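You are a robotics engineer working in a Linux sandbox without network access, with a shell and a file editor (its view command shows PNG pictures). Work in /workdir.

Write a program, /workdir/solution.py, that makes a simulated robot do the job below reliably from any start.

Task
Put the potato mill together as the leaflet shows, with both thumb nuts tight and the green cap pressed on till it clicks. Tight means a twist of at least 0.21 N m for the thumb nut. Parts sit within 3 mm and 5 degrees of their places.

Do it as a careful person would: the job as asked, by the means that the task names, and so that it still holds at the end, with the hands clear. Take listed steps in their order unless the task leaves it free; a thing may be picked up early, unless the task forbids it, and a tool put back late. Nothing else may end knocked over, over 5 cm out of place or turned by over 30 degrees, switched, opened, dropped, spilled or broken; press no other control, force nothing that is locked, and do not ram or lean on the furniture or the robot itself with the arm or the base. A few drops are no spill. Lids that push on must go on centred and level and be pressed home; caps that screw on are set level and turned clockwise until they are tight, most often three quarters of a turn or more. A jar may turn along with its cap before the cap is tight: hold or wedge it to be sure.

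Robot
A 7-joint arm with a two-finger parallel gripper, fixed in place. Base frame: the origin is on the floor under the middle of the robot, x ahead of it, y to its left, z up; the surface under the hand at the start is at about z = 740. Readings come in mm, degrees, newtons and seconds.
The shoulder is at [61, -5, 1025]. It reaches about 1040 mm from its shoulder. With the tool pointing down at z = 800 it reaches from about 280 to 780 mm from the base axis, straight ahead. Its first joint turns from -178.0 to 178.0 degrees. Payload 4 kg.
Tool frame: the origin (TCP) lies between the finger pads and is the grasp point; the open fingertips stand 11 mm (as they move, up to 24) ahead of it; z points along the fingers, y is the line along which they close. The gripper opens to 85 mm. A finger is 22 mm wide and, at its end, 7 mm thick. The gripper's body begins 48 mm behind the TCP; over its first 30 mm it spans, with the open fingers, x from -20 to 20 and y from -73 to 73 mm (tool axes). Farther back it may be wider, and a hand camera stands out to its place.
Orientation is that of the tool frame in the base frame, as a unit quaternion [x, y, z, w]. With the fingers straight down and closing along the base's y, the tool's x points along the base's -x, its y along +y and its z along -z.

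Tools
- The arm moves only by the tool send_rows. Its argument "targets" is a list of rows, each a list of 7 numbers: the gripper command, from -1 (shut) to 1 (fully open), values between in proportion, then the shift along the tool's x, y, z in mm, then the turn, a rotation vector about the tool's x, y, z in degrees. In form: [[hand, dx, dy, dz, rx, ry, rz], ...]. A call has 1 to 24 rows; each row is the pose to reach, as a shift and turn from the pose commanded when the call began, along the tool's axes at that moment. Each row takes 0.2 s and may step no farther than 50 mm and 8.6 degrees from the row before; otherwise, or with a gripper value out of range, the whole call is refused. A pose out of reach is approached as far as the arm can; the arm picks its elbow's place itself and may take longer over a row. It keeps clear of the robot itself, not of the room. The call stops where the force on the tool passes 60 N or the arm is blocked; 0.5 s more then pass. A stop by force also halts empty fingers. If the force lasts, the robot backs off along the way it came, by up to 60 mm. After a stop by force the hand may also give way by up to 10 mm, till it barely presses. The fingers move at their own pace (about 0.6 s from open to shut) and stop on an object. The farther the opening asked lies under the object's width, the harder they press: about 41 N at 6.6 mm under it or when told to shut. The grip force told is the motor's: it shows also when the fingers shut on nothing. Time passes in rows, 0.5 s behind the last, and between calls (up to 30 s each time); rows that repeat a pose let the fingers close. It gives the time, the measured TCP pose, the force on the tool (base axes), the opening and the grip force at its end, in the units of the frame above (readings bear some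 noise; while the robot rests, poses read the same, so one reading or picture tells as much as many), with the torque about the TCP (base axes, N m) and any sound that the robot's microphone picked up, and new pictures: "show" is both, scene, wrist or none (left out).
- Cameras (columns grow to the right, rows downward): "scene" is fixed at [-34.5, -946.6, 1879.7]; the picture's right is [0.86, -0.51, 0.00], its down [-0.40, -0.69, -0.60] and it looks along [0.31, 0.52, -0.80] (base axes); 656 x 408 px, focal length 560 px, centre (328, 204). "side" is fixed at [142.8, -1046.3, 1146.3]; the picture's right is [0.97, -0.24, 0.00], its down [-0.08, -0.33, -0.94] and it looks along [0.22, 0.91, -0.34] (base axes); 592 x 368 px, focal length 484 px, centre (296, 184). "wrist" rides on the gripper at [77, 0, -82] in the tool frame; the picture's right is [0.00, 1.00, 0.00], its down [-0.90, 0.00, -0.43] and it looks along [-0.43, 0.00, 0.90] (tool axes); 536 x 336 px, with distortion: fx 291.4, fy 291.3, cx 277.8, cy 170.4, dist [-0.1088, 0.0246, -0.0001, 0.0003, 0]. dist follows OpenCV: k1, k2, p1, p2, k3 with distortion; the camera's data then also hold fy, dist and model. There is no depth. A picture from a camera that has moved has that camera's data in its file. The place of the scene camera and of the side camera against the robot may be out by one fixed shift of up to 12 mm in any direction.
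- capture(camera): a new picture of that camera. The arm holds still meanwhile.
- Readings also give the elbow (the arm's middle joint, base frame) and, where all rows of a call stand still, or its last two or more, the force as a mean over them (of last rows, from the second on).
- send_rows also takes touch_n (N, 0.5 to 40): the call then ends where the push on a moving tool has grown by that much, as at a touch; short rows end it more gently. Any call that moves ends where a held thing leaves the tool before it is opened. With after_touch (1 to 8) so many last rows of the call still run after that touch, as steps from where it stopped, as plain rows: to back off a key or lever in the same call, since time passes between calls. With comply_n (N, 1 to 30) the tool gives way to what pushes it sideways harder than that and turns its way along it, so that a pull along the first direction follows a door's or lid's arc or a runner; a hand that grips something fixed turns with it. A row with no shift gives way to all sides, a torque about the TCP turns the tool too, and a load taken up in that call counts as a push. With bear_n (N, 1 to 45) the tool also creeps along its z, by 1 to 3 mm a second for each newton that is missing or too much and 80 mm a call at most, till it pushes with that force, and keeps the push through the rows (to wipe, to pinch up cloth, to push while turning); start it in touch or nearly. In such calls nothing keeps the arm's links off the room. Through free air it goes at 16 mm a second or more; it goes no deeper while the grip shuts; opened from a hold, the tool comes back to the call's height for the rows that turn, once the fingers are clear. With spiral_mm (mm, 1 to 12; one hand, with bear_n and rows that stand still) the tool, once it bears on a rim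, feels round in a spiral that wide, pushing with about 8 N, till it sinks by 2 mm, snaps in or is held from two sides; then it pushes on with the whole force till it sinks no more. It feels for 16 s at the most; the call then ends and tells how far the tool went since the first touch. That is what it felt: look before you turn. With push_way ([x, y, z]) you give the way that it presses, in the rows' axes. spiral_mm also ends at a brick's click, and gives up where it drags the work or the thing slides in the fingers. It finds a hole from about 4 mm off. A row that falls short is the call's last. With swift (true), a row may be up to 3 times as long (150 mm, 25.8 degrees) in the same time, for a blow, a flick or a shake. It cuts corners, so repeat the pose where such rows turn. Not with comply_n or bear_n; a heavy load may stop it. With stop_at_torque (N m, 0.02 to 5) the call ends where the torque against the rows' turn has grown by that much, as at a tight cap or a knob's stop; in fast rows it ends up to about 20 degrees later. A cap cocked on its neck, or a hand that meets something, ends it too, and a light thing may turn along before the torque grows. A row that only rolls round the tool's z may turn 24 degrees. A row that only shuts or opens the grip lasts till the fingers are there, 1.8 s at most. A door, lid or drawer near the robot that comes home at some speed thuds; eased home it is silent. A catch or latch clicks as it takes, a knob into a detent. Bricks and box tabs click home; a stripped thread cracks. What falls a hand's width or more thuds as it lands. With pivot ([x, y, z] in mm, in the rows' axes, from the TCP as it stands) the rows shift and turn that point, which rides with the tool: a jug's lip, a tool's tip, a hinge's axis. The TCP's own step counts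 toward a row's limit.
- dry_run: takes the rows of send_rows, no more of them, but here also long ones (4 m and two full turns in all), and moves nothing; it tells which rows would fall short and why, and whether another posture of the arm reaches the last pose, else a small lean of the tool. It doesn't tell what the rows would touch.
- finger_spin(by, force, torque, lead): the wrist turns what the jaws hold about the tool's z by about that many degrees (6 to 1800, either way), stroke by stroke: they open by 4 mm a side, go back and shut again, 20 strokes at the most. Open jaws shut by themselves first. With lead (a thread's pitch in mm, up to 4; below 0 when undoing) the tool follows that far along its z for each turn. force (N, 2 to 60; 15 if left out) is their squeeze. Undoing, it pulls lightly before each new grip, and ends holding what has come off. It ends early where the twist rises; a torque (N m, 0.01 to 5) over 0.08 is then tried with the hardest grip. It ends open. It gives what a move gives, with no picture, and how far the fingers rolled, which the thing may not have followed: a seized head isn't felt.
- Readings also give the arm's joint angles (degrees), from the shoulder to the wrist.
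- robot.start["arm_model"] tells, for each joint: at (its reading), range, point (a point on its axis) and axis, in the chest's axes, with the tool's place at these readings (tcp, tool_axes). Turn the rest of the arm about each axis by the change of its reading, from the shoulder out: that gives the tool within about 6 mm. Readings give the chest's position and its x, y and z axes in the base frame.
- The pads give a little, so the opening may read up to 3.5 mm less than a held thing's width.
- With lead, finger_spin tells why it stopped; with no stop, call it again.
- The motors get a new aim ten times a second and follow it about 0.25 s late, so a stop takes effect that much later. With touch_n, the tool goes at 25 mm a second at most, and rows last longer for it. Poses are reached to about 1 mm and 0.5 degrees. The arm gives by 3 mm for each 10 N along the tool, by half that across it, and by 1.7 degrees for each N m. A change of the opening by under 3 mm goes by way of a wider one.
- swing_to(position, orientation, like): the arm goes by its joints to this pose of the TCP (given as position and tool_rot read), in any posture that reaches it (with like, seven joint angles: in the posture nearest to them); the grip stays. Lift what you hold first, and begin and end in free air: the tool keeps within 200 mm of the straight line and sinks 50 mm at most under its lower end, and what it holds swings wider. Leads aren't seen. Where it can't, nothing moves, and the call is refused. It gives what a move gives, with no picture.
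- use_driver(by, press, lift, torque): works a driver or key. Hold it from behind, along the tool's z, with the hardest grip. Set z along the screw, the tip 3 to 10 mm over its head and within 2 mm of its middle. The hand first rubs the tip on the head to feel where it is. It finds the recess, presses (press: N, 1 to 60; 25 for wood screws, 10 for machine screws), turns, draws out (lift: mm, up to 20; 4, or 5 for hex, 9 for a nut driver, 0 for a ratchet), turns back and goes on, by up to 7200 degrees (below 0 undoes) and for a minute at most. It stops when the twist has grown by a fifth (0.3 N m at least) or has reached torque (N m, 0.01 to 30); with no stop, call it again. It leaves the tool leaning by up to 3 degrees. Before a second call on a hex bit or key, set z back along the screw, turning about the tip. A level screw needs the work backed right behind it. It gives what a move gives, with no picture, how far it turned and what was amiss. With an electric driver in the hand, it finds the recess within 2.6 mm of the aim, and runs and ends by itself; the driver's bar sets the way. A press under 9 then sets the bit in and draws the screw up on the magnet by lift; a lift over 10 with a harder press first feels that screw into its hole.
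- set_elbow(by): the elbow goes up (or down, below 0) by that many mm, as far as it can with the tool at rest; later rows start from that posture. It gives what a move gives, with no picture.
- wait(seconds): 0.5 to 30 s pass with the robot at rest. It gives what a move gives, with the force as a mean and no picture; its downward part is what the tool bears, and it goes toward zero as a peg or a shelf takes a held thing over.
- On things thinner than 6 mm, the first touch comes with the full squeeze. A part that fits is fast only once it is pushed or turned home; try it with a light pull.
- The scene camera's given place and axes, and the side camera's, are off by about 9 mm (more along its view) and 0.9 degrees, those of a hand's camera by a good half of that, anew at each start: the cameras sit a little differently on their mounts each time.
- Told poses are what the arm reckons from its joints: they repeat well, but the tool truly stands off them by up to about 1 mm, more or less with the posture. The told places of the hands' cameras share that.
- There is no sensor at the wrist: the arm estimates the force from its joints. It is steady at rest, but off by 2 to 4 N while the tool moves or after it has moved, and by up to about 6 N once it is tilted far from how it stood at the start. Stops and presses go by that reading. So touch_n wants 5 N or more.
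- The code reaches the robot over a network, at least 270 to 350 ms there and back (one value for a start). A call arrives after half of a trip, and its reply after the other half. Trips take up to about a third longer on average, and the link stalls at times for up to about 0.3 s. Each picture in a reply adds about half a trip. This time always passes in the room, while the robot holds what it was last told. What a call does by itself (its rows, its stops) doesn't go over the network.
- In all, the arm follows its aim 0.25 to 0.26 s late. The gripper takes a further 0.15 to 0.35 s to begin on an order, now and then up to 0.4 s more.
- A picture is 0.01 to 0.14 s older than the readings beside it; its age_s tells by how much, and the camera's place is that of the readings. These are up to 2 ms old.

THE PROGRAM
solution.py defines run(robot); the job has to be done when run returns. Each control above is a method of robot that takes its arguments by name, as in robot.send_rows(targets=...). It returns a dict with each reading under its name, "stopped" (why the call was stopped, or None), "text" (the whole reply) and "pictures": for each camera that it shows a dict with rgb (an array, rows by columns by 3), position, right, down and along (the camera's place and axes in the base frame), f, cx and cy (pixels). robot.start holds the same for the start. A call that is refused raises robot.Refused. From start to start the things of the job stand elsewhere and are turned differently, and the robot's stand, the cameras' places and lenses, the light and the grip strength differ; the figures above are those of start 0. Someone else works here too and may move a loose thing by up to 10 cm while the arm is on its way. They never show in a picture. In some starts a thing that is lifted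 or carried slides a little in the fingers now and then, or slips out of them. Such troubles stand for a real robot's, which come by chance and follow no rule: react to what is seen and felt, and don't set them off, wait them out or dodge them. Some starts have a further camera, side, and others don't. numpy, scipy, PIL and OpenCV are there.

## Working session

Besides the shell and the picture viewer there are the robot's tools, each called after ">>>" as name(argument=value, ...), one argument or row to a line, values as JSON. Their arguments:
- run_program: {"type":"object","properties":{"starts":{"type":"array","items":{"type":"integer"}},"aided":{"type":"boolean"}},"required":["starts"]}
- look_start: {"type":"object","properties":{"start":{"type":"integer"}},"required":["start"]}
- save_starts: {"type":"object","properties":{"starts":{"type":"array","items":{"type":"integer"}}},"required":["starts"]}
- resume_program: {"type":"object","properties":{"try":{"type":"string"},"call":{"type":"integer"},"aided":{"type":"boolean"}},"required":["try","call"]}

Start 0 reads:
time_s: 0.0
position: [528.8, -125.2, 988.5]
tool_rot: [0.0, 1.0, 0.0, 0.0]
force: [0.0, 0.0, 0.0]
wrist_torque: [0.0, 0.0, 0.0]
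gripper_width: 85.0
gripper_force: 0.0
joint angles: [11.2, 30.3, 42.7, 83.7, -20.8, 74.2, -146.8]
elbow: [272.8, 35.0, 1385.8]
chest position: [-0.0, -0.1, 1024.9]
chest axes: [[1.0, 0.0, 0.0], [0.0, 1.0, 0.0], [0.0, 0.0, 1.0]]
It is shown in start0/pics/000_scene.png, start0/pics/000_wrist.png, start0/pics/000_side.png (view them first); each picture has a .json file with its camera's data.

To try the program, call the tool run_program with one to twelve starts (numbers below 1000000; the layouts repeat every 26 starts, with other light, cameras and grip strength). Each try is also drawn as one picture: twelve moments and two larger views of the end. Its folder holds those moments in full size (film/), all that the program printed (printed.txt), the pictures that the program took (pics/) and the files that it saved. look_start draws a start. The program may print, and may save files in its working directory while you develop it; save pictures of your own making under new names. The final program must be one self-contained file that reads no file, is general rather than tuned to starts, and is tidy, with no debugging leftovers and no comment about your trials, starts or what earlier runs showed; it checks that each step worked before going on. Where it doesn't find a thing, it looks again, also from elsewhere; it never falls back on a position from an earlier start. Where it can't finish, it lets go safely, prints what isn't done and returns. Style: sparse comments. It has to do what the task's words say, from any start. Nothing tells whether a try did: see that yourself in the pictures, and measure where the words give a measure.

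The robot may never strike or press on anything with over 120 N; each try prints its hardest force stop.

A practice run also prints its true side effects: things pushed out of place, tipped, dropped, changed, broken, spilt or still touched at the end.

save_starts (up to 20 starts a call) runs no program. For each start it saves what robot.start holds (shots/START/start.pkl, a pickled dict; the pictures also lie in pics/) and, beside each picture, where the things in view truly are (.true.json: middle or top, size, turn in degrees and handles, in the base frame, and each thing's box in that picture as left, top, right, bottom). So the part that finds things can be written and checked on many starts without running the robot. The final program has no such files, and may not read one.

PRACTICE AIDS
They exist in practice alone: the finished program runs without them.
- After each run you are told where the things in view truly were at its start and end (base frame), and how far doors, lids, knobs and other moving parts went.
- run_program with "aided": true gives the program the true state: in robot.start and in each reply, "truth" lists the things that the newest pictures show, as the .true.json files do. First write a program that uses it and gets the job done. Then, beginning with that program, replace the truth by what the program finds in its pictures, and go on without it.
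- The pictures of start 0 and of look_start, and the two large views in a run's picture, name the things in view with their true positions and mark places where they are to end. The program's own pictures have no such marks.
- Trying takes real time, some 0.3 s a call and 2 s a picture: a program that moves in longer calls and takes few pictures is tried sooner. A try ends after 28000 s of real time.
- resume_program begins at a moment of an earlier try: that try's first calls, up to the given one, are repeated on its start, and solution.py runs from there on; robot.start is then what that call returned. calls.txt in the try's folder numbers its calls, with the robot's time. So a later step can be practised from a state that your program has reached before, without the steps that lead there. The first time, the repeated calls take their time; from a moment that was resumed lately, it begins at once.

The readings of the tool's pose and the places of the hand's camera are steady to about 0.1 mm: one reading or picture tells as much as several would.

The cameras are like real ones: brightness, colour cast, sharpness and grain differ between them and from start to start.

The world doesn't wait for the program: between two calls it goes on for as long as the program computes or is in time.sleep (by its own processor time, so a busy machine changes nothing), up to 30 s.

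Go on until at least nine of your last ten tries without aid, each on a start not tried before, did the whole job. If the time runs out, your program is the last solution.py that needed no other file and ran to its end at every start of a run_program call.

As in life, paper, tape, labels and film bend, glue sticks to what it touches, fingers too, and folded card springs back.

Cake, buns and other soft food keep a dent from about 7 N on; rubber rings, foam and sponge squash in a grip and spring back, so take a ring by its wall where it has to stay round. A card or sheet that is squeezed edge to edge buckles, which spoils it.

```bash
cd /workdir; ls -laR . | head -50; cat start0/pics/*.json; nproc; python -V
```

```text
.:
total 16
drwxr-xr-x  4 agent agent 4096 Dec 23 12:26 .
drwxr-xr-x 22 root  root  4096 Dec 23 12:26 ..
drwxr-xr-x  2 agent agent 4096 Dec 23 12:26 pics
drwxr-xr-x  3 agent agent 4096 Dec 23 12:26 start0

./pics:
total 8
drwxr-xr-x 2 agent agent 4096 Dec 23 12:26 .
drwxr-xr-x 4 agent agent 4096 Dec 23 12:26 ..

./start0:
total 12
drwxr-xr-x 3 agent agent 4096 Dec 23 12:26 .
drwxr-xr-x 4 agent agent 4096 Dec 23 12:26 ..
drwxr-xr-x 2 agent agent 4096 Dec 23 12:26 pics

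./start0/pics:
total 1056
drwxr-xr-x 2 agent agent   4096 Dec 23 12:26 .
drwxr-xr-x 3 agent agent   4096 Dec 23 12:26 ..
-rw-r--r-- 1 agent agent    195 Jan  1  1970 000_scene.json
-rw-r--r-- 1 agent agent 439898 Jan  1  1970 000_scene.png
-rw-r--r-- 1 agent agent    194 Jan  1  1970 000_side.json
-rw-r--r-- 1 agent agent 369520 Jan  1  1970 000_side.png
-rw-r--r-- 1 agent agent    273 Jan  1  1970 000_wrist.json
-rw-r--r-- 1 agent agent 243031 Jan  1  1970 000_wrist.png
{"position": [-34.5, -946.6, 1879.7], "right": [0.8618, -0.5072, 0.0], "down": [-0.4045, -0.6872, -0.6034], "along": [0.3061, 0.52, -0.7974], "f": 560.5, "cx": 328.0, "cy": 204.0, "age_s": 0.022}{"position": [142.8, -1046.3, 1146.3], "right": [0.972, -0.2351, 0.0], "down": [-0.0802, -0.3316, -0.94], "along": [0.221, 0.9136, -0.3412], "f": 484.2, "cx": 296.0, "cy": 184.0, "age_s": 0.027}{"position": [453.2, -125.6, 1069.3], "right": [0.0013, 1.0, 0.0012], "down": [0.9026, -0.0017, 0.4303], "along": [0.4303, 0.0005, -0.9026], "f": 291.4, "cx": 277.8, "cy": 170.4, "fy": 291.3, "dist": [-0.1088, 0.0246, -0.0001, 0.0003, 0], "model": "radial", "age_s": 0.019}2
Python 3.13.15
```

View /workdir/start0/pics/000_scene.png

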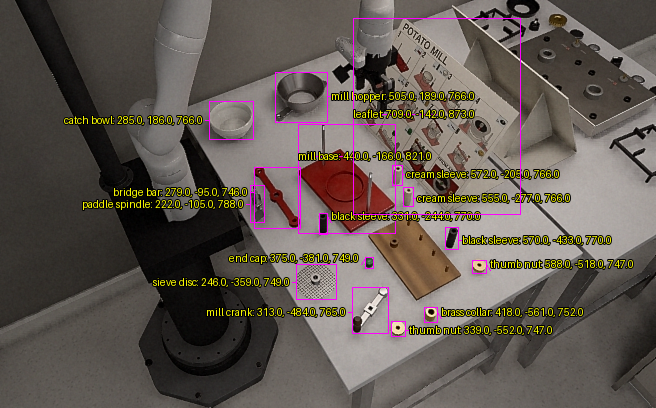

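View /workdir/start0/pics/000_wrist.png

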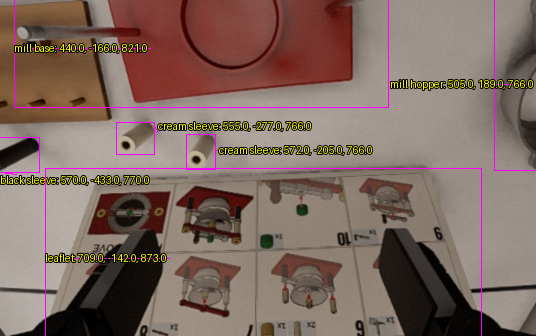

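View /workdir/start0/pics/000_side.png

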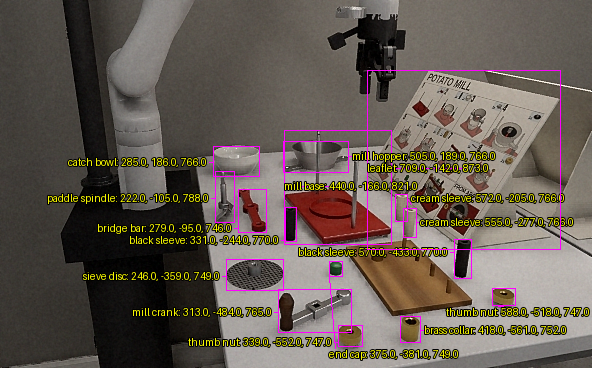

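>>> save_starts(
  starts=[0,1,2,3,4,5,6,7,8,9,10,11,12,13,14,15,16,17,18,19],
)

```text
shots/0: start.pkl, pics/000_scene.true.json, pics/000_wrist.true.json, pics/000_side.true.json
shots/1: start.pkl, pics/000_scene.true.json, pics/000_wrist.true.json, pics/000_side.true.json
shots/2: start.pkl, pics/000_scene.true.json, pics/000_wrist.true.json, pics/000_side.true.json
shots/3: start.pkl, pics/000_scene.true.json, pics/000_wrist.true.json, pics/000_side.true.json
shots/4: start.pkl, pics/000_scene.true.json, pics/000_wrist.true.json, pics/000_side.true.json
shots/5: start.pkl, pics/000_scene.true.json, pics/000_wrist.true.json, pics/000_side.true.json
shots/6: start.pkl, pics/000_scene.true.json, pics/000_wrist.true.json, pics/000_side.true.json
shots/7: start.pkl, pics/000_scene.true.json, pics/000_wrist.true.json, pics/000_side.true.json
shots/8: start.pkl, pics/000_scene.true.json, pics/000_wrist.true.json, pics/000_side.true.json
shots/9: start.pkl, pics/000_scene.true.json, pics/000_wrist.true.json, pics/000_side.true.json
shots/10: start.pkl, pics/000_scene.true.json, pics/000_wrist.true.json, pics/000_side.true.json
shots/11: start.pkl, pics/000_scene.true.json, pics/000_wrist.true.json, pics/000_side.true.json
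shots/12: start.pkl, pics/000_scene.true.json, pics/000_wrist.true.json, pics/000_side.true.json
shots/13: start.pkl, pics/000_scene.true.json, pics/000_wrist.true.json, pics/000_side.true.json
shots/14: start.pkl, pics/000_scene.true.json, pics/000_wrist.true.json, pics/000_side.true.json
shots/15: start.pkl, pics/000_scene.true.json, pics/000_wrist.true.json, pics/000_side.true.json
shots/16: start.pkl, pics/000_scene.true.json, pics/000_wrist.true.json, pics/000_side.true.json
shots/17: start.pkl, pics/000_scene.true.json, pics/000_wrist.true.json, pics/000_side.true.json
shots/18: start.pkl, pics/000_scene.true.json, pics/000_wrist.true.json, pics/000_side.true.json
shots/19: start.pkl, pics/000_scene.true.json, pics/000_wrist.true.json, pics/000_side.true.json
```

>>> look_start(
  start=1,
)

```text
time_s: 0.0
position: [240.2, 365.5, 1077.9]
tool_rot: [0.002, 1.0, 0.001, 0.0]
force: [0.0, 0.0, 0.0]
wrist_torque: [0.0, 0.0, 0.0]
gripper_width: 85.3
gripper_force: 0.1
joint angles: [63.4, 13.3, -0.2, 85.4, 0.0, 81.3, 116.2]
elbow: [107.9, 84.1, 1434.1]
chest position: [0.1, 0.1, 1024.9]
chest axes: [[1.0, 0.0, 0.0], [0.0, 1.0, 0.0], [0.0, 0.0, 1.0]]
pictures: runs/002_start1/pics/000_scene.png, runs/002_start1/pics/000_wrist.png, runs/002_start1/pics/000_side.png
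```

```bash
cd /workdir; cat shots/0/pics/000_scene.true.json; echo; ls -R runs shots/0; python -c "
import pickle
d=pickle.load(open('shots/0/start.pkl','rb'))
for k,v in d.items():
    if k!='pictures': print(k,v)
for k,v in d['pictures'].items(): print(k,{a:b for a,b in v.items() if a!='rgb'})
"; pip list 2>/dev/null; free -g
```

```text
{"time_s": 0.0, "things": [{"name": "mill base", "centre": [440.0, -166.0, 821.0], "size": [235.0, 140.0, 162.0], "yaw": -85.0, "tilt": 0, "foot_top_z": [740.0, 902.0], "box": [298, 124, 395, 233]}, {"name": "catch bowl", "centre": [285.0, 186.0, 766.0], "size": [120.0, 120.0, 52.0], "yaw": -26.0, "tilt": 0, "foot_top_z": [740.0, 792.0], "box": [209, 101, 253, 139]}, {"name": "mill hopper", "centre": [505.0, 189.0, 766.0], "size": [214.0, 138.0, 52.0], "yaw": -161.0, "tilt": 0, "foot_top_z": [740.0, 792.0], "box": [275, 72, 327, 122]}, {"name": "sieve disc", "centre": [246.0, -359.0, 749.0], "size": [92.0, 92.0, 19.0], "yaw": 101.0, "tilt": 0, "foot_top_z": [740.0, 759.0], "box": [296, 264, 336, 299]}, {"name": "paddle spindle", "centre": [222.0, -105.0, 788.0], "size": [84.0, 24.0, 95.0], "yaw": 73.0, "tilt": 0, "foot_top_z": [740.0, 835.0], "box": [250, 185, 264, 222]}, {"name": "brass collar", "centre": [418.0, -561.0, 752.0], "size": [23.0, 22.0, 24.0], "yaw": -116.0, "tilt": 0, "foot_top_z": [740.0, 764.0], "box": [424, 307, 437, 322]}, {"name": "black sleeve", "centre": [570.0, -433.0, 770.0], "size": [20.0, 20.0, 60.0], "yaw": -127.0, "tilt": 0, "foot_top_z": [740.0, 800.0], "box": [445, 227, 458, 249]}, {"name": "cream sleeve", "centre": [572.0, -205.0, 766.0], "size": [20.0, 20.0, 52.0], "yaw": -85.0, "tilt": 0, "foot_top_z": [740.0, 792.0], "box": [392, 165, 402, 185]}, {"name": "black sleeve", "centre": [331.0, -244.0, 770.0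], "size": [20.0, 20.0, 60.0], "yaw": -90.0, "tilt": 0, "foot_top_z": [740.0, 800.0], "box": [319, 213, 327, 234]}, {"name": "cream sleeve", "centre": [555.0, -277.0, 766.0], "size": [20.0, 20.0, 52.0], "yaw": 80.0, "tilt": 0, "foot_top_z": [740.0, 792.0], "box": [403, 187, 413, 206]}, {"name": "bridge bar", "centre": [279.0, -95.0, 746.0], "size": [216.0, 32.0, 12.0], "yaw": -89.0, "tilt": 0, "foot_top_z": [740.0, 752.0], "box": [254, 167, 300, 228]}, {"name": "mill crank", "centre": [313.0, -484.0, 765.0], "size": [126.0, 22.0, 50.0], "yaw": -156.0, "tilt": 0, "foot_top_z": [740.0, 790.0], "box": [352, 287, 388, 333]}, {"name": "thumb nut", "centre": [339.0, -552.0, 747.0], "size": [30.0, 30.0, 15.0], "yaw": -86.0, "tilt": 0, "foot_top_z": [740.0, 755.0], "box": [391, 321, 405, 336]}, {"name": "thumb nut", "centre": [588.0, -518.0, 747.0], "size": [30.0, 30.0, 15.0], "yaw": 164.0, "tilt": 0, "foot_top_z": [740.0, 755.0], "box": [472, 260, 486, 273]}, {"name": "end cap", "centre": [375.0, -381.0, 749.0], "size": [20.0, 20.0, 18.0], "yaw": 49.0, "tilt": 0, "foot_top_z": [740.0, 758.0], "box": [365, 257, 373, 268]}, {"name": "leaflet", "centre": [709.0, -142.0, 873.0], "size": [420.0, 193.0, 265.0], "yaw": -88.0, "tilt": 0, "foot_top_z": [740.0, 1005.0], "box": [353, 18, 520, 214]}]}
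runs:
002_start1

runs/002_start1:
pics

runs/002_start1/pics:
000_scene.json
000_scene.png
000_side.json
000_side.png
000_wrist.json
000_wrist.png

shots/0:
pics
start.pkl

shots/0/pics:
000_scene.json
000_scene.png
000_scene.true.json
000_side.json
000_side.png
000_side.true.json
000_wrist.json
000_wrist.png
000_wrist.true.json
stopped None
text time_s: 0.0
position: [528.8, -125.2, 988.5]
tool_rot: [0.0, 1.0, 0.0, 0.0]
force: [0.0, 0.0, 0.0]
wrist_torque: [0.0, 0.0, 0.0]
gripper_width: 85.0
gripper_force: 0.0
joint angles: [11.2, 30.3, 42.7, 83.7, -20.8, 74.2, -146.8]
elbow: [272.8, 35.0, 1385.8]
chest position: [-0.0, -0.1, 1024.9]
chest axes: [[1.0, 0.0, 0.0], [0.0, 1.0, 0.0], [0.0, 0.0, 1.0]]
time_s 0.0
position [528.8, -125.2, 988.5]
tool_rot [0.0, 1.0, 0.0, 0.0]
force [0.0, 0.0, 0.0]
wrist_torque [0.0, 0.0, 0.0]
gripper_width 85.0
gripper_force 0.0
joint angles [11.2, 30.3, 42.7, 83.7, -20.8, 74.2, -146.8]
elbow [272.8, 35.0, 1385.8]
chest position [-0.0, -0.1, 1024.9]
chest axes [[1.0, 0.0, 0.0], [0.0, 1.0, 0.0], [0.0, 0.0, 1.0]]
arm_model {'at': [11.22, 30.25, 42.69, 83.68, -20.78, 74.17, -146.76], 'range': [[-175.0, 175.0], [-126.0, 126.0], [-175.0, 175.0], [2.0, 145.0], [-175.0, 175.0], [-117.0, 117.0], [-175.0, 175.0]], 'point': [[60.0, 0.0, -128.4], [61.0, -5.3, 0.0], [166.3, 9.1, 181.7], [273.0, 35.1, 361.3], [443.4, -69.5, 302.2], [528.7, -125.3, 273.3], [528.8, -125.1, 105.8]], 'axis': [[0.0, 0.0, 1.0], [-0.1946, 0.9809, 0.0], [-0.4942, -0.0981, -0.8638], [0.4314, 0.835, -0.3416], [-0.8046, 0.5274, 0.273], [0.5482, 0.8364, -0.0002], [0.0003, 0.0001, 1.0]], 'slides': [False, False, False, False, False, False, False], 'tcp': [528.7, -125.1, -36.2], 'tool_axes': [[-1.0, 0.0, 0.0003], [0.0, 1.0, -0.0001], [-0.0003, -0.0001, -1.0]]}
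scene {'position': array([ -34.5, -946.6, 1879.7]), 'right': array([ 0.8618, -0.5072,  0.    ]), 'down': array([-0.4045, -0.6872, -0.6034]), 'along': array([ 0.3061,  0.52  , -0.7974]), 'f': 560.5, 'cx': 328.0, 'cy': 204.0, 'age_s': 0.022}
wrist {'position': array([ 453.2, -125.6, 1069.3]), 'right': array([0.0013, 1.    , 0.0012]), 'down': array([ 0.9026, -0.0017,  0.4303]), 'along': array([ 4.303e-01,  5.000e-04, -9.026e-01]), 'f': 291.4, 'cx': 277.8, 'cy': 170.4, 'fy': 291.3, 'dist': array([-1.088e-01,  2.460e-02, -1.000e-04,  3.000e-04,  0.000e+00]), 'model': 'radial', 'age_s': 0.019}
side {'position': array([  142.8, -1046.3,  1146.3]), 'right': array([ 0.972 , -0.2351,  0.    ]), 'down': array([-0.0802, -0.3316, -0.94  ]), 'along': array([ 0.221 ,  0.9136, -0.3412]), 'f': 484.2, 'cx': 296.0, 'cy': 184.0, 'age_s': 0.027}
               total        used        free      shared  buff/cache   available
Mem:               3           0           3           0           0           3
Swap:              0           0           0
```

View /workdir/runs/002_start1/pics/000_scene.png

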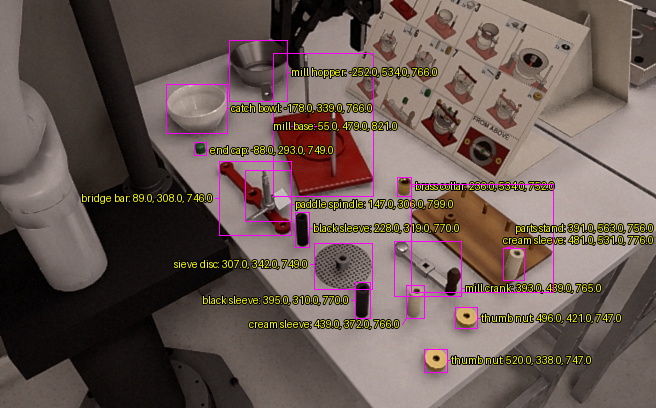

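>>> save_starts(
  starts=[20,21,22,23,24,25,26,27,28,29,30,31,32,33,34,35,36,37,38,39],
)

```text
shots/20: start.pkl, pics/000_scene.true.json, pics/000_wrist.true.json, pics/000_side.true.json
shots/21: start.pkl, pics/000_scene.true.json, pics/000_wrist.true.json, pics/000_side.true.json
shots/22: start.pkl, pics/000_scene.true.json, pics/000_wrist.true.json, pics/000_side.true.json
shots/23: start.pkl, pics/000_scene.true.json, pics/000_wrist.true.json, pics/000_side.true.json
shots/24: start.pkl, pics/000_scene.true.json, pics/000_wrist.true.json, pics/000_side.true.json
shots/25: start.pkl, pics/000_scene.true.json, pics/000_wrist.true.json, pics/000_side.true.json
shots/26: start.pkl, pics/000_scene.true.json, pics/000_wrist.true.json, pics/000_side.true.json
shots/27: start.pkl, pics/000_scene.true.json, pics/000_wrist.true.json, pics/000_side.true.json
shots/28: start.pkl, pics/000_scene.true.json, pics/000_wrist.true.json, pics/000_side.true.json
shots/29: start.pkl, pics/000_scene.true.json, pics/000_wrist.true.json, pics/000_side.true.json
shots/30: start.pkl, pics/000_scene.true.json, pics/000_wrist.true.json, pics/000_side.true.json
shots/31: start.pkl, pics/000_scene.true.json, pics/000_wrist.true.json, pics/000_side.true.json
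shots/32: start.pkl, pics/000_scene.true.json, pics/000_wrist.true.json, pics/000_side.true.json
shots/33: start.pkl, pics/000_scene.true.json, pics/000_wrist.true.json, pics/000_side.true.json
shots/34: start.pkl, pics/000_scene.true.json, pics/000_wrist.true.json, pics/000_side.true.json
shots/35: start.pkl, pics/000_scene.true.json, pics/000_wrist.true.json, pics/000_side.true.json
shots/36: start.pkl, pics/000_scene.true.json, pics/000_wrist.true.json, pics/000_side.true.json
shots/37: start.pkl, pics/000_scene.true.json, pics/000_wrist.true.json, pics/000_side.true.json
shots/38: start.pkl, pics/000_scene.true.json, pics/000_wrist.true.json, pics/000_side.true.json
shots/39: start.pkl, pics/000_scene.true.json, pics/000_wrist.true.json, pics/000_side.true.json
```

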